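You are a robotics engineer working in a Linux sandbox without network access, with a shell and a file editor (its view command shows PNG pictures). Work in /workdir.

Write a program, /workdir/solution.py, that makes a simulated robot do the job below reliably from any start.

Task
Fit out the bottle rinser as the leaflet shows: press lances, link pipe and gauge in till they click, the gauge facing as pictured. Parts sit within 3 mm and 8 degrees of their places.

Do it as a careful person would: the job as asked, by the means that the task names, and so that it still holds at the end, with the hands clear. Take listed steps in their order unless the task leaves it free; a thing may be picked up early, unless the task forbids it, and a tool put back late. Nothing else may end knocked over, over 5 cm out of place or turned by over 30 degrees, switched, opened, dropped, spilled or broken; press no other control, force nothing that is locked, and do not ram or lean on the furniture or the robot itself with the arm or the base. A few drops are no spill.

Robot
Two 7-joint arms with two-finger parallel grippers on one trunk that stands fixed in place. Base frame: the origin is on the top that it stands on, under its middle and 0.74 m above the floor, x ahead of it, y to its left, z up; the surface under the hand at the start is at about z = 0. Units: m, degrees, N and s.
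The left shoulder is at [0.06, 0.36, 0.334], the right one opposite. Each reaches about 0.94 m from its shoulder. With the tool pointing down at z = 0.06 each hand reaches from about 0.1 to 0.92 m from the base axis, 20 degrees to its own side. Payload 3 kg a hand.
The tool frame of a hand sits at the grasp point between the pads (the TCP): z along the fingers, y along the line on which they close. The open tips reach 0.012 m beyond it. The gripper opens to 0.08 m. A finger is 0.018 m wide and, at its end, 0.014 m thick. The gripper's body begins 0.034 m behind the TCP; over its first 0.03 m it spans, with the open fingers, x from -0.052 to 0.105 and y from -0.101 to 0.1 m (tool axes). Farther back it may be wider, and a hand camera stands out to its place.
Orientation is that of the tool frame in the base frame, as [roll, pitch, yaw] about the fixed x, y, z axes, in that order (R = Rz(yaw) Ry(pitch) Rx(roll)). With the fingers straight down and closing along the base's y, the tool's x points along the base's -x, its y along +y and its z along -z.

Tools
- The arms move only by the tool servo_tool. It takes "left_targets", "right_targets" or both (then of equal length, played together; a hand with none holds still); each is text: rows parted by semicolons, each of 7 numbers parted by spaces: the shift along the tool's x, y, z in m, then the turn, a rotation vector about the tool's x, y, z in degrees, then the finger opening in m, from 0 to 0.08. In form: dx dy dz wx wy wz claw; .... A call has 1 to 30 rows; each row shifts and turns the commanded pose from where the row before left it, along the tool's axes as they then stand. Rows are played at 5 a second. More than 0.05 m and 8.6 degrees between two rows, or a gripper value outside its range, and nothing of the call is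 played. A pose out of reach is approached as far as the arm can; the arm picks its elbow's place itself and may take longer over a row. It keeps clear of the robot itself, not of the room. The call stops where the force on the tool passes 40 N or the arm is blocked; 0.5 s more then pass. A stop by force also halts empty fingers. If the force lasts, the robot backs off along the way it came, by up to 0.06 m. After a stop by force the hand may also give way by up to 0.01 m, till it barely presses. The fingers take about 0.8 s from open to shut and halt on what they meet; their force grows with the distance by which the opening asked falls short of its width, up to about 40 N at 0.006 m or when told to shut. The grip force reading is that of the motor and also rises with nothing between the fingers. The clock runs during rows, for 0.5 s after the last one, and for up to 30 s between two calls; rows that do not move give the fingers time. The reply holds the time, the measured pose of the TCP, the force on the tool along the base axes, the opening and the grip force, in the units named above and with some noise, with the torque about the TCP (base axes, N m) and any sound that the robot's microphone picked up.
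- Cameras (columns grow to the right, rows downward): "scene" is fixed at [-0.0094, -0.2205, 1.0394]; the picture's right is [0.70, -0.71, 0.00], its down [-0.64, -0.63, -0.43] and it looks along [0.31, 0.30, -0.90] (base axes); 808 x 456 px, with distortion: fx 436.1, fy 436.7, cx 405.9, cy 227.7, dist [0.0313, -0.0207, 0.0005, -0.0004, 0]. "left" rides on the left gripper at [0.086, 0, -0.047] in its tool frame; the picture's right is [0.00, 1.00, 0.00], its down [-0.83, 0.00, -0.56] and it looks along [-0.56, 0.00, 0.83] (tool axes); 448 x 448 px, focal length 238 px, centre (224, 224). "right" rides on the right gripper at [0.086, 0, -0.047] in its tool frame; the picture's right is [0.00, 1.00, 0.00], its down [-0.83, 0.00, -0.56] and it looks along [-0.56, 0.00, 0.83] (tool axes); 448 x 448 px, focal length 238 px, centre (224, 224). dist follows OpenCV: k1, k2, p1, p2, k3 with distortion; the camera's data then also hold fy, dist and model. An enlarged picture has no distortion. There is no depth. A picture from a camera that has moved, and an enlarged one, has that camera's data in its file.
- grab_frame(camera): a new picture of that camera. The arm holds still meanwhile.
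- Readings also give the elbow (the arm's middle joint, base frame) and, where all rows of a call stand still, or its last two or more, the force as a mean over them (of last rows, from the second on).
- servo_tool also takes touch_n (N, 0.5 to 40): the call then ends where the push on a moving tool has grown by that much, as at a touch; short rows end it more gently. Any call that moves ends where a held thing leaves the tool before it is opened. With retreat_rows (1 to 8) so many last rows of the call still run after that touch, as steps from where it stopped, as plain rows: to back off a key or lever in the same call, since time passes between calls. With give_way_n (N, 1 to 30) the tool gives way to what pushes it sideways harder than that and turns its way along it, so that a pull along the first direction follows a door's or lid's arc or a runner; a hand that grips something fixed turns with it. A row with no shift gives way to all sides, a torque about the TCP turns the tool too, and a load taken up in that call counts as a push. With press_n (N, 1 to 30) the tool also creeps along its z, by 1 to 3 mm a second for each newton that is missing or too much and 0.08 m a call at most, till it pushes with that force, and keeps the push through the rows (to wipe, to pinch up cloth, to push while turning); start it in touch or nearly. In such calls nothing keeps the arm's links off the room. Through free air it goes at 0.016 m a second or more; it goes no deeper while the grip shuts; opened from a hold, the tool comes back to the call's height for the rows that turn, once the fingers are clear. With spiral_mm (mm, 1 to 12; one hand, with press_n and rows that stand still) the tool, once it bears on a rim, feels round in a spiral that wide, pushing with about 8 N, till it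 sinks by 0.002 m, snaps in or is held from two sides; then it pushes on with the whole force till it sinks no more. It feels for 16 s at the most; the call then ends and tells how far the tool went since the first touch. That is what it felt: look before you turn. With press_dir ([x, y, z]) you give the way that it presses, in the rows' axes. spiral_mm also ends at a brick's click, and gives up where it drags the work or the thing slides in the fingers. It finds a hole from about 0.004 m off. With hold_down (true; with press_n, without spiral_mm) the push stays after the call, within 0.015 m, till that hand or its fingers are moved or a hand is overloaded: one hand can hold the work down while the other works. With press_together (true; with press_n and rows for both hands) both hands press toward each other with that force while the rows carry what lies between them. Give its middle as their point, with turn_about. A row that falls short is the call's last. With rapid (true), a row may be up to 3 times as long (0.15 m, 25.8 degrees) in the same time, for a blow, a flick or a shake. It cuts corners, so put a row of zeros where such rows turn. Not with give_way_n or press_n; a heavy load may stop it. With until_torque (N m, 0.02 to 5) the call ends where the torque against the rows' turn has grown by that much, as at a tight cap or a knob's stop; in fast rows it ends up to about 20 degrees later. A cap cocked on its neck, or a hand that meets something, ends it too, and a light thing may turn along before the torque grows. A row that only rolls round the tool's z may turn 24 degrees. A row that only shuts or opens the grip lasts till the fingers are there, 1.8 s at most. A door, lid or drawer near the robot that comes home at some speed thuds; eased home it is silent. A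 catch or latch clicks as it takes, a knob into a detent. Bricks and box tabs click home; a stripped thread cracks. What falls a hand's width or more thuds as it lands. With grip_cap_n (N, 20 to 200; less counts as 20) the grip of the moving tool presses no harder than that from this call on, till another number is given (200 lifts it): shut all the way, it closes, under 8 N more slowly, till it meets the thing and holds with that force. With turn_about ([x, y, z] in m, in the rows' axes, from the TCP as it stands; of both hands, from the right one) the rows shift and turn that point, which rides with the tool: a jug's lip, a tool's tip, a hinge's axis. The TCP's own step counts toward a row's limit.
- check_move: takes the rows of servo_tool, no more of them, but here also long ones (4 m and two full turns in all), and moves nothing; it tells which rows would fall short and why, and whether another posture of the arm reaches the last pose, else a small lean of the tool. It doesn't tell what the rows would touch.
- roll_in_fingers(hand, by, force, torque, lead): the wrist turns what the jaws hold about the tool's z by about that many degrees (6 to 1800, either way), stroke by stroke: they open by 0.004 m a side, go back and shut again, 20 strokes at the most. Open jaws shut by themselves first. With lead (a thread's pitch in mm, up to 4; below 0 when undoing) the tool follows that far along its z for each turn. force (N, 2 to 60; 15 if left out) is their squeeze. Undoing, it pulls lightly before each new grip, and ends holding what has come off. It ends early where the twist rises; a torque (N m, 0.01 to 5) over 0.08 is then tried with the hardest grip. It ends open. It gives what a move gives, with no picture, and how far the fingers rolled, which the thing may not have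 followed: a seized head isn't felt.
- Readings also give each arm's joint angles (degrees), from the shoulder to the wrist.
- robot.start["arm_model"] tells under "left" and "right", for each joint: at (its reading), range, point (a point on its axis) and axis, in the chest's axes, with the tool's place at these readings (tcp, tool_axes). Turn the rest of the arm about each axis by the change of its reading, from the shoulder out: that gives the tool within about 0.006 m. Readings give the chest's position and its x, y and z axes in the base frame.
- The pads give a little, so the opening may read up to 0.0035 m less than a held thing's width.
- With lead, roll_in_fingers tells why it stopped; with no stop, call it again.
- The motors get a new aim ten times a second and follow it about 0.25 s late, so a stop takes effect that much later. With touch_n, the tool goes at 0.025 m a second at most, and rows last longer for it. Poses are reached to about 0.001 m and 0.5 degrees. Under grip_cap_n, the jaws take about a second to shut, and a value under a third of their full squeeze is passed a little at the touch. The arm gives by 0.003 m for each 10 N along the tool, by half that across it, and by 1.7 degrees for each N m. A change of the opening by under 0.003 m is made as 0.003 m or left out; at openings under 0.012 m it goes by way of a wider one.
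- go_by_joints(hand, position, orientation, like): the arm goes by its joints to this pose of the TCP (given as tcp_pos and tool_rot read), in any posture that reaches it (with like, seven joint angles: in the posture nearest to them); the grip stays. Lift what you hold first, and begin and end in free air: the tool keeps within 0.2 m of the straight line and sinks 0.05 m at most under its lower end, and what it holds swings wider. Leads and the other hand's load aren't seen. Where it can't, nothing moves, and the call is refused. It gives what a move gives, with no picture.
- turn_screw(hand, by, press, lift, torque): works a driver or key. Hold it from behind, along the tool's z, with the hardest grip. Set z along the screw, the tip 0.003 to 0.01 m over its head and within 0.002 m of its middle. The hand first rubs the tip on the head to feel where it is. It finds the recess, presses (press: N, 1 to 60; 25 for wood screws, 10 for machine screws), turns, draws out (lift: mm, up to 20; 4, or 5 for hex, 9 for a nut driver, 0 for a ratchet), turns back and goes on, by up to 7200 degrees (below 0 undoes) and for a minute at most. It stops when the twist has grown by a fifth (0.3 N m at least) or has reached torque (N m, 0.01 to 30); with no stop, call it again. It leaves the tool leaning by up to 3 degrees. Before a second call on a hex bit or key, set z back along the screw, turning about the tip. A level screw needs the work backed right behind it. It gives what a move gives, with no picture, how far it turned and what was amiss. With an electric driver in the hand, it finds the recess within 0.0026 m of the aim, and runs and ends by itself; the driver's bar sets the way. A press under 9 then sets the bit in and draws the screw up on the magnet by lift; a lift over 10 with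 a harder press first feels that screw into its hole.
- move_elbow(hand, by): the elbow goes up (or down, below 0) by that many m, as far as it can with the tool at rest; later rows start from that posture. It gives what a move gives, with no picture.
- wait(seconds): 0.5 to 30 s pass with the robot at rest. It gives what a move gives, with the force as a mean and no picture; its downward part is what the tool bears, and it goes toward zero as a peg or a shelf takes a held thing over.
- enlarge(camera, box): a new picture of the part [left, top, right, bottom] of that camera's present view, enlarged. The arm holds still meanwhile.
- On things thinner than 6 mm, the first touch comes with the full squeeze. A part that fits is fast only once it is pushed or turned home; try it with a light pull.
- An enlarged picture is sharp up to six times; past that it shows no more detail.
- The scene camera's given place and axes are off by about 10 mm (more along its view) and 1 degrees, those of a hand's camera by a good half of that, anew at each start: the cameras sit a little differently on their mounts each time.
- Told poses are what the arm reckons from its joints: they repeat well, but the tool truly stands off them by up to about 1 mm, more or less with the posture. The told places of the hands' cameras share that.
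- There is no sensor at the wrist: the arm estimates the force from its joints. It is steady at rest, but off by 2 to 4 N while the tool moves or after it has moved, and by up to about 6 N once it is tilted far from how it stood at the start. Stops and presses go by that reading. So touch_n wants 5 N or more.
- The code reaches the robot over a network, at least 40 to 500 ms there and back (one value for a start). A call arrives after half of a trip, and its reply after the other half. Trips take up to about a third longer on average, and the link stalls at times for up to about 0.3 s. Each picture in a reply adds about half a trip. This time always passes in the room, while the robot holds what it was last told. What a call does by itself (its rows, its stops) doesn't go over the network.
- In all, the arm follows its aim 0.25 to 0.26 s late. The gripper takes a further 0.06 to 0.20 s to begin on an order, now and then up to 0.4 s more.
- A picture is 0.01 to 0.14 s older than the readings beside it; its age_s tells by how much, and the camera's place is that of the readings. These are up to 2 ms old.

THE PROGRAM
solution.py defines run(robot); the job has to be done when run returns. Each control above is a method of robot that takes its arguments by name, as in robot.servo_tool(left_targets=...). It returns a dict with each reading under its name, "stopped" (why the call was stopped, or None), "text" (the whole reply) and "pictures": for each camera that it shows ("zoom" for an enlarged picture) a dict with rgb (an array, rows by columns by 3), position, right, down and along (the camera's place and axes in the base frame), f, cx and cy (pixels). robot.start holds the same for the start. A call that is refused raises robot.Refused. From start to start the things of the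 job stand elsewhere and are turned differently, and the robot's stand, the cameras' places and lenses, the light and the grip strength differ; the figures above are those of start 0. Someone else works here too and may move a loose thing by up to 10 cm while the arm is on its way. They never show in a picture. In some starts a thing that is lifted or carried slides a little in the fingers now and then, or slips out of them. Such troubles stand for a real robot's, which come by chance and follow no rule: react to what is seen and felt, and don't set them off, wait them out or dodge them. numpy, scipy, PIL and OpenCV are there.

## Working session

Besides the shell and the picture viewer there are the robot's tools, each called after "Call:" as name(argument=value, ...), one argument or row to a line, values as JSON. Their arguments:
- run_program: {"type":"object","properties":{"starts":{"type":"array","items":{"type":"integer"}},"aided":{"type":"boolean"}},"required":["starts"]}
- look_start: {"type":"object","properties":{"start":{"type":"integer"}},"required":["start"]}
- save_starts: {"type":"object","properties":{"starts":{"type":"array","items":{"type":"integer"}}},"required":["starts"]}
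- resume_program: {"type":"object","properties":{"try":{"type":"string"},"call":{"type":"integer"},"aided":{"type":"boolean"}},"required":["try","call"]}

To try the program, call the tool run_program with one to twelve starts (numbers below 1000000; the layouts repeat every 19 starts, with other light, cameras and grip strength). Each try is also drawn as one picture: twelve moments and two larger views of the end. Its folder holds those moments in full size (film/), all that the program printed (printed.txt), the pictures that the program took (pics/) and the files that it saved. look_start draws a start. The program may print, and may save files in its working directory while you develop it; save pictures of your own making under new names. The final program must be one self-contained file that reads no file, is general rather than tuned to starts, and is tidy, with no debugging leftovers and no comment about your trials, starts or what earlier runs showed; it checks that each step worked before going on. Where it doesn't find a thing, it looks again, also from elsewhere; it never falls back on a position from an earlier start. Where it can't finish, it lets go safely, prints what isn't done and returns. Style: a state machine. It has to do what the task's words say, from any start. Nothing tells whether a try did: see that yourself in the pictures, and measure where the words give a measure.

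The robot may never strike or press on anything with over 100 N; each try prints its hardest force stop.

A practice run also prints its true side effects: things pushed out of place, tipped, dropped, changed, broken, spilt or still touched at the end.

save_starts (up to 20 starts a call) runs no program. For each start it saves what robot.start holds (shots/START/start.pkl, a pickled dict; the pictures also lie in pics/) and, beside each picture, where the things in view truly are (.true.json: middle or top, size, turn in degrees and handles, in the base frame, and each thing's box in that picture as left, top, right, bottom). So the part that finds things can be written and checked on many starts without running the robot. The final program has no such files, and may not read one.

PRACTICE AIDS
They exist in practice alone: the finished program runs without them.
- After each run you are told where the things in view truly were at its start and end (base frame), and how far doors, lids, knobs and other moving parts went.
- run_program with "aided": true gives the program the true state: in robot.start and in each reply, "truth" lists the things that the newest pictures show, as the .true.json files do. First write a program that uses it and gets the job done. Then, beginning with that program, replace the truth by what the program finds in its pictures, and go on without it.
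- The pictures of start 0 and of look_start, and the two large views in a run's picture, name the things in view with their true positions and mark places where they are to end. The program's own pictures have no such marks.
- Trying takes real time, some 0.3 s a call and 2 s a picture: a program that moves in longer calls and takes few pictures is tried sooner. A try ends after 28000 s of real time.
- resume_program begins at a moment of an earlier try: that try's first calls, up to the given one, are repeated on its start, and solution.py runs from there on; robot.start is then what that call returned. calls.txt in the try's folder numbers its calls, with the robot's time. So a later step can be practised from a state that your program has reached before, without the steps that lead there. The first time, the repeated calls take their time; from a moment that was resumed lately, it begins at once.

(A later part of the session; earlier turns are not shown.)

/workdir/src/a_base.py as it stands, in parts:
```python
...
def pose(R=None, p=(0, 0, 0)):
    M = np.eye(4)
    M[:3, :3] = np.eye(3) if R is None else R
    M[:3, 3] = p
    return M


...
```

Call:
run_program(
  starts=[0,1,2,4,7,10,11,15],
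  aided=true,
)

```text
start 0: the program ran to its end; ended at 469 s after 238 calls; force stops 0; side effects: rinser link is still touched; picture: runs/010_start0/film.png
truly, at the start (base frame, m): neck cup middle [0.3, -0.185, 0.03], turned 23.0 degrees; neck cup middle [0.337, -0.271, 0.03], turned 125.0 degrees; neck cup middle [0.164, -0.087, 0.03], turned -149.0 degrees; spray lance middle [0.376, 0.175, 0.059], turned -90.0 degrees; spray lance middle [0.306, 0.23, 0.059], turned -90.0 degrees; spray lance middle [0.236, 0.175, 0.059], turned -90.0 degrees; link pipe middle [0.156, 0.016, 0.017], turned -96.0 degrees; rinser gauge middle [0.212, 0.109, 0.021], turned 132.0 degrees; rinser leaflet middle [0.571, 0.013, 0.133], turned -92.0 degrees; rinser pan middle [0.331, 0.005, 0.032], turned -90.0 degrees
truly, at the end (base frame, m): neck cup middle [0.357, -0.078, 0.09], turned 93.0 degrees; neck cup middle [0.357, 0.078, 0.09], turned 178.0 degrees; neck cup middle [0.357, 0.0, 0.09], turned -88.0 degrees; spray lance middle [0.357, 0.0, 0.085], turned -122.0 degrees; spray lance middle [0.357, 0.078, 0.085], turned -149.0 degrees; spray lance middle [0.357, -0.078, 0.085], turned 179.0 degrees; link pipe middle [0.371, -0.135, 0.203], turned 0.0 degrees; rinser gauge middle [0.212, 0.109, 0.021], turned 132.0 degrees; rinser pan middle [0.331, 0.006, 0.032], turned -90.0 degrees; rinser leaflet middle [0.571, 0.013, 0.133], turned -92.0 degrees; teal work board middle [0.301, 0.0, 0.013], turned -90.0 degrees
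take_over: the left arm has no clear way
recover: the left arm has no clear way
recover: the left arm has no clear way
recover: the left arm has no clear way
recover: the left arm has no clear way
recover: the left arm has no clear way
recover: the left arm has no clear way
recover: the left arm has no clear way
recover: the left arm has no clear way
recover: the left arm has no clear way
recover: the left arm has no clear way
Not fitted: 1 x link pipe, 1 x gauge

start 1: the program ran to its end; ended at 583 s after 302 calls; force stops 0; side effects: none; picture: runs/010_start1/film.png
truly, at the start (base frame, m): neck cup middle [0.386, -0.22, 0.03], turned -90.0 degrees; neck cup middle [0.308, -0.28, 0.03], turned -90.0 degrees; neck cup middle [0.223, -0.313, 0.03], turned 61.0 degrees; spray lance middle [0.376, 0.125, 0.059], turned -90.0 degrees; spray lance middle [0.306, 0.18, 0.059], turned -90.0 degrees; spray lance middle [0.236, 0.125, 0.059], turned -90.0 degrees; link pipe middle [0.19, -0.129, 0.019], turned -158.0 degrees; rinser gauge middle [0.199, -0.23, 0.021], turned -27.0 degrees; rinser leaflet middle [0.567, -0.036, 0.133], turned -88.0 degrees; rinser pan middle [0.331, -0.044, 0.032], turned -90.0 degrees
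truly, at the end (base frame, m): neck cup middle [0.356, -0.05, 0.09], turned 15.0 degrees; neck cup middle [0.356, -0.128, 0.09], turned 0.0 degrees; neck cup middle [0.357, 0.028, 0.09], turned -89.0 degrees; spray lance middle [0.357, -0.05, 0.085], turned -75.0 degrees; spray lance middle [0.357, 0.028, 0.085], turned -171.0 degrees; spray lance middle [0.357, -0.128, 0.085], turned 179.0 degrees; link pipe middle [0.295, -0.05, 0.064], turned -90.0 degrees; rinser gauge middle [0.295, 0.028, 0.074], turned -90.0 degrees
pick_up: the left arm fell short of its goal
The rinser is fitted out.

start 2: the program ran to its end; ended at 422 s after 212 calls; force stops 0; side effects: none; picture: runs/010_start2/film.png
truly, at the start (base frame, m): neck cup middle [0.436, -0.27, 0.03], turned -90.0 degrees; neck cup middle [0.335, -0.365, 0.03], turned -4.0 degrees; neck cup middle [0.24, -0.255, 0.03], turned 101.0 degrees; spray lance middle [0.426, 0.075, 0.059], turned -90.0 degrees; spray lance middle [0.356, 0.13, 0.059], turned -90.0 degrees; spray lance middle [0.286, 0.075, 0.059], turned -90.0 degrees; link pipe middle [0.275, -0.129, 0.019], turned 78.0 degrees; rinser gauge middle [0.468, 0.159, 0.021], turned 75.0 degrees; rinser leaflet middle [0.618, -0.118, 0.133], turned -92.0 degrees; rinser pan middle [0.381, -0.094, 0.032], turned -90.0 degrees
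truly, at the end (base frame, m): neck cup middle [0.407, -0.178, 0.09], turned -46.0 degrees; neck cup middle [0.335, -0.365, 0.03], turned -4.0 degrees; neck cup middle [0.252, 0.12, 0.03], turned 158.0 degrees; spray lance middle [0.407, -0.022, 0.085], turned -118.0 degrees; spray lance middle [0.407, -0.1, 0.085], turned -135.0 degrees; spray lance middle [0.407, -0.178, 0.085], turned -135.0 degrees; link pipe middle [0.275, -0.129, 0.019], turned 78.0 degrees; rinser gauge middle [0.468, 0.159, 0.021], turned 75.0 degrees; teal work board middle [0.351, -0.1, 0.013], turned -90.0 degrees; rinser pan middle [0.381, -0.094, 0.032], turned -90.0 degrees; rinser leaflet middle [0.618, -0.118, 0.133], turned -92.0 degrees
approach: the left arm has no clear way
recover: the left arm has no clear way
recover: the left arm has no clear way
recover: the left arm has no clear way
recover: the left arm has no clear way
recover: the left arm has no clear way
recover: the left arm has no clear way
recover: the left arm has no clear way
recover: the left arm has no clear way
recover: the left arm has no clear way
recover: the left arm has no clear way
Not fitted: 2 x neck cup, 1 x link pipe, 1 x gauge

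start 4: the program ran to its end; ended at 583 s after 297 calls; force stops 0; side effects: none; picture: runs/010_start4/film.png
truly, at the start (base frame, m): neck cup middle [0.436, -0.22, 0.03], turned -90.0 degrees; neck cup middle [0.412, -0.353, 0.02], turned -47.0 degrees; neck cup middle [0.239, -0.319, 0.03], turned 9.0 degrees; spray lance middle [0.426, 0.125, 0.059], turned -90.0 degrees; spray lance middle [0.356, 0.18, 0.059], turned -90.0 degrees; spray lance middle [0.286, 0.125, 0.059], turned -90.0 degrees; link pipe middle [0.251, -0.105, 0.038], turned -90.0 degrees; rinser gauge middle [0.212, -0.08, 0.021], turned 174.0 degrees; rinser leaflet middle [0.62, -0.134, 0.133], turned -91.0 degrees; rinser pan middle [0.381, -0.044, 0.032], turned -90.0 degrees; teal work board middle [0.351, -0.05, 0.013], turned -90.0 degrees
truly, at the end (base frame, m): neck cup middle [0.407, -0.128, 0.09], turned -75.0 degrees; neck cup middle [0.407, -0.05, 0.09], turned -54.0 degrees; neck cup middle [0.407, 0.028, 0.09], turned -30.0 degrees; spray lance middle [0.407, -0.05, 0.085], turned -120.0 degrees; spray lance middle [0.407, 0.028, 0.085], turned -164.0 degrees; spray lance middle [0.407, -0.128, 0.085], turned -123.0 degrees; link pipe middle [0.345, -0.05, 0.064], turned -90.0 degrees; rinser gauge middle [0.345, 0.028, 0.074], turned -90.0 degrees
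pick_up: the left hand missed the neck cup
The rinser is fitted out.

start 7: the program ran to its end; ended at 941 s after 476 calls; force stops 0; side effects: none; picture: runs/010_start7/film.png
truly, at the start (base frame, m): neck cup middle [0.371, -0.095, 0.03], turned -159.0 degrees; neck cup middle [0.281, -0.21, 0.02], turned 173.0 degrees; neck cup middle [0.178, -0.057, 0.03], turned 83.0 degrees; spray lance middle [0.376, 0.275, 0.059], turned -90.0 degrees; spray lance middle [0.306, 0.33, 0.059], turned -90.0 degrees; spray lance middle [0.236, 0.275, 0.059], turned -90.0 degrees; link pipe middle [0.247, 0.351, 0.019], turned 40.0 degrees; rinser gauge middle [0.188, 0.286, 0.021], turned -17.0 degrees; rinser leaflet middle [0.567, 0.101, 0.133], turned -94.0 degrees; rinser pan middle [0.331, 0.105, 0.032], turned -90.0 degrees; teal work board middle [0.301, 0.1, 0.013], turned -90.0 degrees
truly, at the end (base frame, m): neck cup middle [0.354, 0.176, 0.09], turned -110.0 degrees; neck cup middle [0.354, 0.02, 0.09], turned -114.0 degrees; neck cup middle [0.354, 0.099, 0.09], turned -18.0 degrees; spray lance middle [0.354, 0.099, 0.085], turned -90.0 degrees; spray lance middle [0.353, 0.177, 0.085], turned -117.0 degrees; spray lance middle [0.354, 0.021, 0.085], turned -162.0 degrees; link pipe middle [0.292, 0.098, 0.064], turned -90.0 degrees; rinser gauge middle [0.188, 0.286, 0.021], turned -17.0 degrees; teal work board middle [0.301, 0.1, 0.013], turned -90.0 degrees; rinser pan middle [0.328, 0.104, 0.032], turned -90.0 degrees; rinser leaflet middle [0.567, 0.101, 0.133], turned -94.0 degrees
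carry: the right arm stopped in row 14 (right hand): the held thing left the tool; the commanded pose is now the measured one
the link pipe isn't in its place
pick_up: the right hand missed the gauge
pick_up: the right hand missed the gauge
pick_up: the right hand missed the gauge
pick_up: the right hand missed the gauge
pick_up: the right hand missed the gauge
pick_up: the right hand missed the gauge
pick_up: the right hand missed the gauge
pick_up: the right hand missed the gauge
pick_up: the right hand missed the gauge
pick_up: the right hand missed the gauge
pick_up: the right hand missed the gauge
Not fitted: 1 x gauge

start 10: the program ran to its end; ended at 538 s after 307 calls; force stops 0; side effects: none; picture: runs/010_start10/film.png
truly, at the start (base frame, m): neck cup middle [0.436, -0.17, 0.03], turned -90.0 degrees; neck cup middle [0.34, -0.313, 0.02], turned -175.0 degrees; neck cup middle [0.233, -0.213, 0.03], turned -6.0 degrees; spray lance middle [0.426, 0.175, 0.059], turned -90.0 degrees; spray lance middle [0.356, 0.23, 0.059], turned -90.0 degrees; spray lance middle [0.286, 0.175, 0.059], turned -90.0 degrees; link pipe middle [0.266, -0.087, 0.019], turned 35.0 degrees; rinser gauge middle [0.275, 0.056, 0.021], turned -10.0 degrees; rinser leaflet middle [0.618, 0.009, 0.133], turned -94.0 degrees; rinser pan middle [0.381, 0.006, 0.032], turned -90.0 degrees; teal work board middle [0.351, 0.0, 0.013], turned -90.0 degrees
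truly, at the end (base frame, m): neck cup middle [0.408, -0.077, 0.09], turned -74.0 degrees; neck cup middle [0.407, 0.078, 0.09], turned -141.0 degrees; neck cup middle [0.407, 0.0, 0.09], turned 25.0 degrees; spray lance middle [0.407, 0.0, 0.085], turned -122.0 degrees; spray lance middle [0.407, 0.078, 0.085], turned -86.0 degrees; spray lance middle [0.407, -0.078, 0.085], turned -138.0 degrees; link pipe middle [0.345, 0.0, 0.064], turned -90.0 degrees; rinser gauge middle [0.275, 0.056, 0.021], turned -10.0 degrees; rinser pan middle [0.381, 0.006, 0.032], turned -90.0 degrees; teal work board middle [0.351, 0.0, 0.013], turned -90.0 degrees; rinser leaflet middle [0.618, 0.009, 0.133], turned -94.0 degrees
pick_up: the right arm stopped in row 4 (right hand): the held thing left the tool; the commanded pose is now the measured one
pick_up: the right arm stopped in row 4 (right hand): the held thing left the tool; the commanded pose is now the measured one
approach: no hand gets at the gauge
search: the right arm has no clear way
search: the right arm has no clear way
search: the right arm has no clear way
search: the right arm has no clear way
search: the right arm has no clear way
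search: the right arm has no clear way
search: the right arm has no clear way
search: the right arm has no clear way
search: the right arm has no clear way
search: the right arm has no clear way
Not fitted: 1 x gauge

start 11: the program ran to its end; ended at 572 s after 289 calls; force stops 0; side effects: none; picture: runs/010_start11/film.png
truly, at the start (base frame, m): neck cup middle [0.336, -0.17, 0.03], turned -90.0 degrees; neck cup middle [0.228, -0.262, 0.03], turned -70.0 degrees; neck cup middle [0.135, -0.15, 0.03], turned 16.0 degrees; spray lance middle [0.326, 0.175, 0.059], turned -90.0 degrees; spray lance middle [0.256, 0.23, 0.059], turned -90.0 degrees; spray lance middle [0.186, 0.175, 0.059], turned -90.0 degrees; link pipe middle [0.12, -0.226, 0.015], turned -24.0 degrees; rinser gauge middle [0.125, 0.146, 0.021], turned -57.0 degrees; rinser leaflet middle [0.516, -0.056, 0.133], turned -88.0 degrees; rinser pan middle [0.281, 0.005, 0.032], turned -90.0 degrees; teal work board middle [0.251, 0.0, 0.013], turned -90.0 degrees
truly, at the end (base frame, m): neck cup middle [0.307, 0.0, 0.09], turned -30.0 degrees; neck cup middle [0.308, 0.078, 0.09], turned 0.0 degrees; neck cup middle [0.307, -0.078, 0.09], turned 93.0 degrees; spray lance middle [0.307, 0.0, 0.085], turned -123.0 degrees; spray lance middle [0.307, 0.078, 0.085], turned 113.0 degrees; spray lance middle [0.307, -0.078, 0.085], turned -177.0 degrees; link pipe middle [0.245, 0.0, 0.064], turned -90.0 degrees; rinser gauge middle [0.245, 0.078, 0.074], turned -90.0 degrees
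pick_up: the left hand missed the neck cup
The rinser is fitted out.

start 15: the program ran to its end; ended at 833 s after 441 calls; force stops 1, the hardest at 44 N; side effects: none; picture: runs/010_start15/film.png
truly, at the start (base frame, m): neck cup middle [0.429, -0.195, 0.03], turned 20.0 degrees; neck cup middle [0.358, -0.32, 0.018], turned -29.0 degrees; neck cup middle [0.234, -0.122, 0.03], turned -107.0 degrees; spray lance middle [0.426, 0.175, 0.059], turned -90.0 degrees; spray lance middle [0.356, 0.23, 0.059], turned -90.0 degrees; spray lance middle [0.286, 0.175, 0.059], turned -90.0 degrees; link pipe middle [0.229, -0.213, 0.019], turned 97.0 degrees; rinser gauge middle [0.308, 0.243, 0.021], turned -127.0 degrees; rinser leaflet middle [0.613, -0.012, 0.133], turned -88.0 degrees; rinser pan middle [0.381, 0.006, 0.032], turned -90.0 degrees
truly, at the end (base frame, m): neck cup middle [0.406, -0.078, 0.09], turned 43.0 degrees; neck cup middle [0.406, 0.078, 0.09], turned 9.0 degrees; neck cup middle [0.406, 0.0, 0.09], turned -78.0 degrees; spray lance middle [0.406, 0.0, 0.085], turned -121.0 degrees; spray lance middle [0.406, 0.078, 0.085], turned -108.0 degrees; spray lance middle [0.406, -0.078, 0.085], turned -137.0 degrees; link pipe middle [0.344, -0.001, 0.064], turned -90.0 degrees; rinser gauge middle [0.37, -0.186, 0.029], turned -146.0 degrees; rinser pan middle [0.38, 0.005, 0.032], turned -90.0 degrees; teal work board middle [0.351, 0.0, 0.013], turned -90.0 degrees
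pick_up: the right arm stopped in row 4 (right hand): the held thing left the tool; the commanded pose is now the measured one
press: the gauge doesn't click
pick_up: the gauge isn't where it was
search: the right arm has no clear way
search: the right arm has no clear way
search: the right arm has no clear way
search: the right arm has no clear way
search: the right arm has no clear way
search: the right arm has no clear way
search: the right arm has no clear way
search: the right arm has no clear way
search: the right arm has no clear way
Not fitted: 1 x gauge
```

```bash
cd /workdir; python dev/sm.py 010 | cut -c1-200 | uniq -f1 | grep -v "RECOVER"; cat > dev/tr.sh <<'E'
#!/bin/bash
# tr.sh run from_call to_call
r=$(ls -d /workdir/runs/*$1 | tail -1); awk -v a=$2 -v b=$3 '/^>>/{c=$NF} c>=a&&c<=b' $r/trace.txt | grep -v "^left_\|^right_\|^      clock\|^>> CHOOSE" | sed 's/the force on the tool changed.*/TOUCH/; s/; the commanded pose.*//; s/stopped in row/row/; s/ (\(left\|right\) hand)//; s/^ *//; s/  */ /g; s/clock [0-9.]* //; s/press_dir[^]]*]//' | cut -c1-170
E
chmod +x dev/tr.sh
```

```text
010_start0 end clock 468.5 calls 238 cpu 94 | snaps 0:22 1:22 2:22 | low cali/so=0.42
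      TAKE_OVER6 take_over: the left arm has no clear way @206
      GIVE_UP6 Not fitted: 1 x link pipe, 1 x gauge @238
010_start1 end clock 582.8 calls 302 cpu 11 | snaps 0:22 1:30 2:22 6:22 7:30 | low take/ga=0.71 rele/ga=0.65
      PICK_UP5 pick_up: the left arm fell short of its goal @190
      SET_DOWN step 5 left
010_start2 end clock 422.3 calls 212 cpu 10 | snaps 0:22 1:22 2:30 | low 
      SET_DOWN step 4 left
      APPROACH4 approach: the left arm has no clear way @172
      GIVE_UP4 Not fitted: 2 x neck cup, 1 x link pipe, 1 x gauge @212
010_start4 end clock 582.8 calls 297 cpu 11 | snaps 0:30 1:30 2:22 6:30 7:22 | low 
      PICK_UP5 pick_up: the left hand missed the neck cup @186
      SET_DOWN step 5 left
010_start7 end clock 940.7 calls 476 cpu 18 | snaps 0:22 1:30 2:22 6:22 | low 
      CARRY1 carry: the right arm stopped in row 14 (right hand): the held thing left the tool; the commanded pose is no @90
      SEARCH step 1 right
      SET_DOWN step 5 right
      INSERT6 spiral
      RELEASE6 the link pipe isn't in its place @275
      PICK_UP7 pick_up: the right hand missed the gauge @290
      PICK_UP7 pick_up: the right hand missed the gauge @306
      PICK_UP7 pick_up: the right hand missed the gauge @325
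      PICK_UP7 pick_up: the right hand missed the gauge @344
      PICK_UP7 pick_up: the right hand missed the gauge @361
      PICK_UP7 pick_up: the right hand missed the gauge @381
      PICK_UP7 pick_up: the right hand missed the gauge @398
      PICK_UP7 pick_up: the right hand missed the gauge @417
      PICK_UP7 pick_up: the right hand missed the gauge @437
      PICK_UP7 pick_up: the right hand missed the gauge @458
      PICK_UP7 pick_up: the right hand missed the gauge @476
      GIVE_UP7 Not fitted: 1 x gauge @476
010_start10 end clock 538.4 calls 307 cpu 12 | snaps 0:22 1:22 2:22 6:22 | low 
      PICK_UP0 pick_up: the right arm stopped in row 4 (right hand): the held thing left the tool; the commanded pose is n @66
      PICK_UP2 pick_up: the right arm stopped in row 4 (right hand): the held thing left the tool; the commanded pose is n @134
      SEARCH step 2 right
      APPROACH7 approach: no hand gets at the gauge @267
      SEARCH step 7 right
      SEARCH7 search: the right arm has no clear way @271
      SEARCH step 7 right
      SEARCH7 search: the right arm has no clear way @275
      SEARCH step 7 right
      SEARCH7 search: the right arm has no clear way @279
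      SEARCH step 7 right
      SEARCH7 search: the right arm has no clear way @283
      SEARCH step 7 right
      SEARCH7 search: the right arm has no clear way @287
      SEARCH step 7 right
      SEARCH7 search: the right arm has no clear way @291
      SEARCH step 7 right
      SEARCH7 search: the right arm has no clear way @295
      SEARCH step 7 right
      SEARCH7 search: the right arm has no clear way @299
      SEARCH step 7 right
      SEARCH7 search: the right arm has no clear way @303
      SEARCH step 7 right
      SEARCH7 search: the right arm has no clear way @307
      GIVE_UP7 Not fitted: 1 x gauge @307
010_start11 end clock 571.9 calls 289 cpu 10 | snaps 0:30 1:22 2:30 6:22 7:22 | low alig/li=0.71
      PICK_UP4 pick_up: the left hand missed the neck cup @160
      INSERT6 spiral
010_start15 end clock 833.0 calls 441 cpu 17 | snaps 0:22 1:22 2:30 6:22 7:? | low alig/so=0.70 alig/li=0.70 pick/ga=0.22
      PICK_UP3 pick_up: the right arm stopped in row 4 (right hand): the held thing left the tool; the commanded pose is n @133
      SEARCH step 3 right
      INSERT6 spiral
      PRESS7 press: the gauge doesn't click @297
      SET_DOWN step 7 left
      PICK_UP7 pick_up: the gauge isn't where it was @315
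      SEARCH step 7 right
      SEARCH7 search: the right arm has no clear way @320
      SEARCH step 7 right
      SEARCH7 search: the right arm has no clear way @334
      SEARCH step 7 right
      SEARCH7 search: the right arm has no clear way @347
      SEARCH step 7 right
      SEARCH7 search: the right arm has no clear way @361
      SEARCH step 7 right
      SEARCH7 search: the right arm has no clear way @375
      SEARCH step 7 right
      SEARCH7 search: the right arm has no clear way @389
      SEARCH step 7 right
      SEARCH7 search: the right arm has no clear way @403
      SEARCH step 7 right
      SEARCH7 search: the right arm has no clear way @417
      SEARCH step 7 right
      SEARCH7 search: the right arm has no clear way @431
      GIVE_UP7 Not fitted: 1 x gauge @441
```

```bash
cd /workdir; echo "--- 0 cal"; dev/tr.sh 010_start0 5 5; echo "--- 1"; dev/tr.sh 010_start1 178 215; echo "--- 2"; dev/tr.sh 010_start2 148 173; echo '--- 4'; dev/tr.sh 010_start4 170 212
```

```text
--- 0 cal
>> CALIBRATE step None right call 5
locate_sockets sockets v[2] 0.72 moved [0.11 1.34 7.69] [-0.2 0.11 -0.29] 
locate_sockets sockets v[3] 0.82 moved [-4.03 1.43 5.43] [-0.15 0.13 -0.42] 
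locate_sockets sockets v[4] 0.80 moved [ 3.96 -4.65 0.28] [-0.11 0.04 0.02] 
locate_sockets sockets v[5] 0.82 moved [ 0.04 0.13 -0.12] [ 0.16 -0.01 -0.11] 
locate_sockets sockets v[6] 0.81 moved [ 0.06 0.01 -0.21] [ 0. -0. -0.03] 
locate_sockets sockets v[7] 0.78 moved [ 0.32 -0.14 -0.07] [0.01 0.25 0.14] 
locate_sockets sockets v[8] 0.75 moved [ 7.92 7.68 -7.57] [ 0.27 -0.43 -0.27] 
locate_sockets sockets v[9] 0.45 moved [ 16.57 8.7 -11.08] [-1.24 -3.3 -0.63] 
locate_sockets sockets v[10] 0.42 moved [ 13.24 -13.47 -9.64] [ 0.11 1.58 -0.31] 
locate_sockets sockets v[11] 0.58 moved [ -3.11 -14.32 -5.68] [-0.6 1.03 -0.23] 
locate_sockets sockets v[12] 0.78 moved [-3.48 12.43 -3.18] [ 0.48 0.38 -0.16] 
locate_sockets sockets v[13] 0.81 moved [-0.71 0.09 -0.26] [0.01 0.14 0.01] 
locate_sockets sockets v[14] 0.79 moved [-0.71 0.12 -0.39] [-0.09 -0.38 -0.03] 
locate_sockets sockets v[15] 0.80 moved [-0.25 0.52 0.1 ] [ 0. -0.07 -0.01] 
cpu 9
--- 1
>> APPROACH step 5 left call 178
pick left neck cup 2 w 0.05 at [ 223.41 -312.15 47.78] lean 15
>> PICK_UP step 5 left call 183
refit neck cup v[57] 0.96 moved [-0.25 -0.02 0.66] [-0.1 0.08 -0. ] err [-0.1 -0.1 0.6] tilt 0.1/0
call 186 left {'touch_n': 8} tcp [ 224.9 -308.1 60.7] F [ 1.2 -0.1 -0.8] w 65.5 
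call 190 left {'grip_cap_n': 20} tcp [ 225. -308.1 60.7] F [ 1.1 0.2 -0.6] w 47.3 
!! pick_up: the left arm fell short of its goal
>> RECOVER step 5 left call 191
>> CARRY step 5 left call 194
locate_in_hand neck cup v[58] 0.92 moved [ 0.49 -0.34 0.11] [ 0.49 -0.9 0.29] err [-0.1 0.1 0.4] tilt 1.1/1
>> PRESENT step 5 left call 195
>> SET_DOWN step 5 left call 195
call 197 left {'touch_n': 6} tcp [ 354.5 -269.2 60.4] F [-0.8 1.5 0.4] w 47.3 row 7: TOUCH
>> APPROACH step 5 left call 199
pick left neck cup 0 w 0.05 at [ 361.2 -269.4 48.39] lean 0
>> PICK_UP step 5 left call 201
refit neck cup v[59] 0.97 moved [0.04 0.26 0.06] [ 0.3 -0.12 0. ] err [ 0.2 -0.3 0.4] tilt 0.0/0
call 206 left {'touch_n': 8} tcp [ 361.7 -268.4 48. ] F [0.7 1. 0.3] w 66.5 
call 208 left {'grip_cap_n': 20} tcp [ 361.1 -269.7 48. ] F [ 0.8 0.8 -0.1] w 47.9 
>> CARRY step 5 left call 209
locate_in_hand neck cup v[60] 0.91 moved [0.06 0.09 0.09] [ 0.01 -0.01 0.01] err [0.4 0.1 0.4] tilt 0.1/0
>> ALIGN step 5 left call 211
locate_in_hand neck cup v[62] 0.88 moved [ 0.07 0.02 -0.03] [0.03 0.02 0. ] err [0.4 0.5 0.1] tilt 0.1/0
refit sockets v[61] 0.83 moved [-0.1 0.26 0.06] [-0.02 0.01 -0. ] 
--- 2
>> PICK_UP step 4 left call 157
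refit neck cup v[54] 0.95 moved [-0.14 0.9 -0.6 ] [ 0.14 0.08 -0. ] err [0.2 0.8 0.2] tilt 0.2/0
call 162 left {'touch_n': 8} tcp [ 239.9 -254.6 48.4] F [-0.1 1.6 2. ] w 65.9 
call 166 left {'grip_cap_n': 20} tcp [ 240.5 -255. 47.8] F [-0.6 1.5 1.2] w 49.6 
>> CARRY step 4 left call 167
locate_in_hand neck cup v[55] 0.86 moved [-0.09 -0.04 0.25] [-0.02 0.18 -0.01] err [0. 1. 0.6] tilt 0.2/0
>> PRESENT step 4 left call 168
>> SET_DOWN step 4 left call 168
call 170 left {'touch_n': 6} tcp [252.4 120.5 48.5] F [0.1 0.9 0.5] w 49.1 row 7: TOUCH
>> APPROACH step 4 left call 172
pick left neck cup 0 w 0.05 at [ 240.16 -254.17 48.24] lean 0
!! approach: the left arm has no clear way
>> RECOVER step 4 right call 172
!! recover: the left arm has no clear way
--- 4
>> APPROACH step 5 right call 170
call 173 right joints tcp [ 330.2 -349. 620.4] F [-0.5 0.4 -0.9] w 66.0 
pick left neck cup 0 w 0.05 at [ 239.26 -319.93 47.65] lean 0
>> PICK_UP step 5 left call 177
refit neck cup v[57] 0.96 moved [-0.05 1.02 0.56] [-0.03 0.02 -0. ] err [0.2 0.1 0.2] tilt 0.0/0
call 182 left {'touch_n': 8} tcp [ 239.4 -319.1 93.9] F [-0.3 -1.9 0.4] w 65.9 
call 186 left {'grip_cap_n': 20} tcp [ 239.4 -319.1 93.8] F [-0.3 -1.9 0.3] w 0.0 
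!! pick_up: the left hand missed the neck cup
>> RECOVER step 5 left call 186
>> APPROACH step 5 left call 191
pick left neck cup 2 w 0.05 at [ 240.24 -318.74 48.07] lean 15
>> PICK_UP step 5 left call 193
refit neck cup v[58] 0.95 moved [ 0.27 0.08 -0.07] [-0.05 0.05 0. ] err [0.5 0.2 0.1] tilt 0.1/0
call 198 left {'touch_n': 8} tcp [ 244.6 -317.9 60.6] F [ 1.2 0.6 -0.3] w 66.1 
call 202 left {'grip_cap_n': 20} tcp [ 244.6 -317.9 60.6] F [ 1.4 -0.2 -0.5] w 47.5 
>> CARRY step 5 left call 203
locate_in_hand neck cup v[59] 0.93 moved [ 0.43 0.09 -0.29] [-0.1 -1.64 -0.01] err [0.5 0.1 0.4] tilt 1.7/2
cpu 9
>> PRESENT step 5 left call 204
>> SET_DOWN step 5 left call 204
call 206 left {'touch_n': 6} tcp [ 377.2 -234.5 60. ] F [ 1.5 -1.9 -2.2] w 47.5 row 8: TOUCH
>> APPROACH step 5 left call 208
call 210 left joints tcp [330.2 349.6 620.1] F [-0.7 -0.2 -1.8] w 66.5 
pick right neck cup 2 w 0.05 at [ 373.11 -230.3 47.94] lean 15
>> PICK_UP step 5 right call 212
refit neck cup v[60] 0.95 moved [-0.74 0.63 0.02] [0.25 0.21 0. ] err [-0.2 -0.1 0.1] tilt 0.1/0
call 217 right {'touch_n': 8} tcp [ 373.3 -229.1 48.6] F [ 0.2 -0.1 0.4] w 66.0 
call 220 right {'grip_cap_n': 20} tcp [ 372.3 -229.8 47.5] F [1.2 0.1 0.8] w 48.1 
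```

```bash
cd /workdir; echo "--- 7"; dev/tr.sh 010_start7 84 125; echo ...; dev/tr.sh 010_start7 245 292; echo "--- 15"; dev/tr.sh 010_start15 222 316; sed -n 200,203p runs/010_start0/calls.txt | cut -c1-300
```

```text
--- 7
>> CARRY step 1 right call 88
locate_in_hand lance v[38] 0.85 moved [-0.11 0.07 -0.57] [-0.07 0.95 -0. ] err [1.5 0.2 0.9] tilt 1.0/0
call 90 right {} tcp [369.9 203.1 143. ] F [0.1 1.9 0.8] w 0.0 row 14: the held thing left the tool
!! carry: the right arm row 14: the held thing left the tool
>> RECOVER step 1 right call 90
>> SEARCH step 1 right call 93
recognise lance v[39, 40] 0.59 [369.87 212.42 64.93] err [0.9 0.4 1.9] tilt 1.4/0
recognise lance v[41, 42] 0.85 [369.86 212.27 62.87] err [ 0.9 0.3 -0.1] tilt 0.0/0
>> APPROACH step 1 right call 101
pick right lance 0 w 0.008 at [369.81 212.31 83.87] lean 0
>> PICK_UP step 1 right call 103
refit lance v[43] 0.81 moved [0.54 0.22 0.58] [-0.09 0.28 -0. ] err [1.4 0.6 0.5] tilt 0.3/0
call 108 right {'touch_n': 8} tcp [370. 212.6 84.2] F [-0.4 1.5 1.5] w 30.0 
call 112 right {'grip_cap_n': 200} tcp [370.5 212. 85.1] F [0.4 0.9 0.9] w 8.1 
>> CARRY step 1 right call 113
locate_in_hand lance v[44] 0.86 moved [ 0.57 0.09 -0.11] [ 0.02 1.31 -0.03] err [2. 0.4 0.3] tilt 1.3/0
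>> ALIGN step 1 right call 116
locate_in_hand lance v[46] 0.83 moved [-0.66 0.02 0.94] [-0.05 1.13 0.02] err [ 1.7 -2.8 -0.6] tilt 1.1/2
refit sockets v[45] 0.82 moved [ 0.34 0.05 -0.26] [ 0. -0.04 -0.02] 
>> INSERT step 1 right call 121
call 122 right {'touch_n': 7} tcp [357.5 102.1 108.4] F [0. 1. 0.5] w 8.1 row 9: TOUCH
>> PRESS step 1 right call 122
call 123 right {'press_n': 22, '} tcp [358.1 102.7 107.5] F [-1.9 -3.7 21.7] w 8.1 
call 124 right {'press_n': 30, '} tcp [358.1 101.2 106.2] F [ -2.4 -12.1 29.2] w 8.1 snap
>> RELEASE step 1 right call 124
refit lance v[47] 0.84 moved [ 0.59 0.67 -0.29] [0.54 0.3 0. ] err [ 1.2 -0.7 0.6] tilt 0.6/0
...
>> CARRY step 6 right call 251
locate_in_hand link pipe v[71] 0.85 moved [-0.31 0.04 0.6 ] [0.16 0.01 1.39] err [-0.3 0.4 0.7] tilt 94.7/95
>> PRESENT step 6 right call 252
>> TAKE_OVER step 6 right call 255
locate_in_hand link pipe v[72] 0.78 moved [-0.48 -0.04 -0.05] [ 0.2 3.48 -0.44] err [ 1. -0. -0.2] tilt 26.1/26
refit link pipe v[73] 0.89 moved [ 0.38 -1.06 -1.37] [ 0.13 -1.04 0.7 ] err [ 1.2 -1.1 -1.6] tilt 25.8/26
call 259 left {'touch_n': 8} tcp [430.7 22.3 220.2] F [ 2.3 -0.8 -0.5] w 23.4 
call 262 left {'grip_cap_n': 200} tcp [430.9 22.5 220.7] F [ 1.7 -1.1 -1. ] w 12.6 
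call 266 right joints tcp [ 329.9 -349.9 619.7] F [ 0.8 -0.1 1. ] w 24.6 
>> CARRY step 6 left call 266
locate_in_hand link pipe v[74] 0.82 moved [ 0.53 -0.35 -1.13] [ 0.64 0.24 -0.4 ] err [ 1. -0.2 -0.7] tilt 26.6/27
>> ALIGN step 6 left call 268
locate_in_hand link pipe v[76] 0.83 moved [ 0.6 0.05 -0.61] [-0.09 0.24 -0.16] err [-0.7 1.3 -1.6] tilt 0.1/0
refit sockets v[75] 0.81 moved [-0.18 1.15 -0.37] [ 0.05 -0.07 0.12] 
>> INSERT step 6 left call 272
call 273 left {'touch_n': 7} tcp [295.2 101.8 97.8] F [ 0.3 -0.1 0.8] w 12.6 row 4: TOUCH
call 274 left {'press_n': 12, ', 'spiral_mm': 5} tcp [291.6 98.7 84.5] F [ 9.8 -7.7 7.7] w 12.6 
>> PRESS step 6 left call 274
call 275 left {'press_n': 22, '} tcp [290.7 99.2 83. ] F [ 4. -5.1 22.5] w 12.6 snap
>> RELEASE step 6 left call 275
refit link pipe v[77] 0.86 moved [-3.32 -0.41 -1.4 ] [0.6 0.31 0.24] err [ 0.1 1.6 -3.1] tilt 0.7/0
!! the link pipe isn't in its place
>> APPROACH step 7 left call 278
pick right gauge 393 w 0.048 at [187.76 275.03 28.86] lean 20
>> PICK_UP step 7 right call 281
refit gauge v[78] 0.86 moved [-0.18 -0.58 1.33] [ 0.02 0.42 -0.06] err [ 0.6 0.5 -0.2] tilt 89.6/90
call 286 right {'touch_n': 8} tcp [200.6 280.3 69.3] F [0.6 0.9 1.3] w 56.7 
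call 290 right {'grip_cap_n': 200} tcp [200.6 280.3 69.4] F [0.6 1. 1.3] w 0.0 
!! pick_up: the right hand missed the gauge
>> RECOVER step 7 right call 290
--- 15
>> CARRY step 6 left call 225
locate_in_hand link pipe v[70] 0.90 moved [ 0.44 0.03 -0.16] [ 0.3 -0.93 0.03] err [-1.6 -0.4 1.1] tilt 95.0/95
>> PRESENT step 6 left call 226
>> TAKE_OVER step 6 left call 230
locate_in_hand link pipe v[71] 0.84 moved [ 0.27 0.01 -0. ] [-0.05 0.33 -0.1 ] err [-0. 0.9 -0.5] tilt 27.8/28
refit link pipe v[72] 0.83 moved [-0.9 -0.02 -0.49] [0.05 0.34 0.54] err [-0.8 1.9 -1. ] tilt 27.8/28
call 234 right {'touch_n': 8} tcp [399.1 -25.2 232.7] F [ 1.2 -0.7 0.8] w 23.4 
call 238 right {'grip_cap_n': 200} tcp [398.5 -26.2 233.1] F [0.6 0.1 2.2] w 12.5 
>> CARRY step 6 right call 241
locate_in_hand link pipe v[73] 0.77 moved [-0.09 -0.31 -0.32] [ 0.51 0.42 -0.4 ] err [-1. 1.5 -1.4] tilt 28.3/28
>> ALIGN step 6 right call 243
locate_in_hand link pipe v[75] 0.70 moved [ 0.21 0.1 -0.2 ] [-0.38 0.19 -0.14] err [-1.1 0.7 -1.7] tilt 0.6/0
refit sockets v[74] 0.83 moved [-0.34 -0.02 -0.2 ] [ 0.09 -0.04 0.02] 
>> INSERT step 6 right call 248
call 249 right {'touch_n': 7} tcp [343.4 1.1 97.8] F [ 1.1 1.9 -0.9] w 12.5 row 5: TOUCH
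call 250 right {'press_n': 12, ', 'spiral_mm': 5} tcp [340.6 0.3 85.4] F [1.6 0.7 3.5] w 12.5 row 3: it sank and bears again, or is held from two sides
>> PRESS step 6 right call 250
call 251 right {'press_n': 22, '} tcp [341.6 0.7 83.6] F [ 3.9 0. 20.9] w 12.5 snap
>> RELEASE step 6 right call 251
refit link pipe v[76] 0.82 moved [-1.32 -0.09 -0.51] [0.35 0.7 0.18] err [-0.6 1.4 -2.1] tilt 0.8/0
>> APPROACH step 7 right call 254
pick right gauge 208 w 0.0143 at [324.09 232.11 25.5 ] lean 1
>> PICK_UP step 7 right call 256
refit gauge v[77] 0.81 moved [-1.64 -0.4 1.31] [ 0.66 -0.51 0.45] err [-1. 0.4 0.5] tilt 91.3/90
call 259 right {'touch_n': 8} tcp [322.8 231.2 27.7] F [0.6 0.5 1.1] w 24.4 
call 261 right {'grip_cap_n': 200} tcp [321.7 231.8 26.7] F [0.4 0.5 1.2] w 14.9 
>> CARRY step 7 right call 262
locate_in_hand gauge v[78] 0.83 moved [0.77 0.07 0.07] [-0.11 -0.91 0.47] err [-0.2 -0.2 0.5] tilt 90.4/90
>> PRESENT step 7 right call 263
>> TAKE_OVER step 7 right call 266
locate_in_hand gauge v[79] 0.79 moved [-0.07 -0.01 -1.26] [-0.98 4.48 -0.34] err [ 0.3 -0.9 0.6] tilt 59.3/59
>> PRESENT step 7 right call 267
>> TAKE_OVER step 7 right call 271
locate_in_hand gauge v[80] 0.79 moved [ 0.37 -0.01 -0.27] [-0.24 0.14 -0.05] err [-0.3 -0.8 0.6] tilt 46.9/46
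refit gauge v[81] 0.83 moved [0.35 0.78 0.7 ] [-1. 0.96 0.81] err [0.1 0.2 1. ] tilt 47.9/46
call 277 left {'touch_n': 8} tcp [401.4 40.9 231. ] F [-1.6 3.7 0.3] w 31.0 
call 281 left {'grip_cap_n': 200} tcp [401.3 39.8 231. ] F [-0.9 2.9 0.9] w 21.5 
call 285 right joints tcp [ 330.1 -349.7 620.5] F [ 1.1 1.9 -1.1] w 22.8 
>> CARRY step 7 left call 286
locate_in_hand gauge v[82] 0.83 moved [-18.13 0.14 0.49] [ -0.3 -24.52 -1.71] err [-9.4 -1.8 -0.7] tilt 54.0/47
>> ALIGN step 7 left call 288
locate_in_hand gauge v[84] 0.73 moved [ 0.04 0.46 -0.23] [-0.43 0.03 -0.47] err [ 0.2 -7.2 -5.7] tilt 0.7/25
refit sockets v[83] 0.70 moved [-0.69 -0.51 0.05] [ 0.05 -0.02 0.09] 
>> INSERT step 7 left call 293
call 294 left {'touch_n': 7} tcp [344.4 73. 105.7] F [-0.3 -1.3 -0.3] w 21.5 
>> PRESS step 7 left call 294
call 295 left {'press_n': 22, '} tcp [344.8 70.3 103.2] F [-3.1 1.5 22. ] w 21.5 
call 296 left {'press_n': 30, '} tcp [345.1 65.9 100.5] F [-3.9 -6.8 27.8] w 21.5 
call 297 left {'touch_n': 39} tcp [345. 65. 99.4] F [0.8 1. 1.3] w 21.8 row 3: the force on the tool passed its limit at 44 N (the readings are from after the stop)
!! press: the gauge doesn't click
>> RECOVER step 7 left call 297
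>> CARRY step 7 left call 301
locate_in_hand gauge v[85] 0.72 moved [ 4.78 -0.68 -1.14] [ 0.77 2.14 -0.24] err [-0.4 -9.2 -6.6] tilt 2.2/35
>> ALIGN step 7 left call 303
locate_in_hand gauge v[87] 0.74 moved [ 3.75 0.52 -2.88] [-0.43 1.71 0.75] err [ 0.4 -8.1 -2. ] tilt 2.0/33
>> CARRY step 7 left call 305
locate_in_hand gauge v[88] 0.79 moved [ 0.2 -0.29 -0.05] [0.37 0.08 0.19] err [ 0.3 -7.9 -1.8] tilt 2.1/33
>> PRESENT step 7 left call 306
>> SET_DOWN step 7 left call 306
call 308 left {'touch_n': 6} tcp [ 366.4 -187.7 71.4] F [ 1.1 1.3 -0.3] w 21.5 
>> APPROACH step 7 left call 310
call 312 left joints tcp [329.7 349.1 619.8] F [ 1. 1. -0.8] w 31.7 
pick right gauge 1 w 0.022 at [ 370.6 -180.85 75.64] lean 2
>> PICK_UP step 7 right call 315
refit gauge v[89] 0.22 moved [ 0.38 -0.07 0.2 ] [ 0.33 -0.05 0.31] err [ 1.4 5.9 14.8] tilt 2.2/68
!! pick_up: the gauge isn't where it was
>> RECOVER step 7 right call 316
200 411.4 s enlarge
201 414.1 s enlarge
202 415.8 s servo_tool
203 417.1 s servo_tool
```

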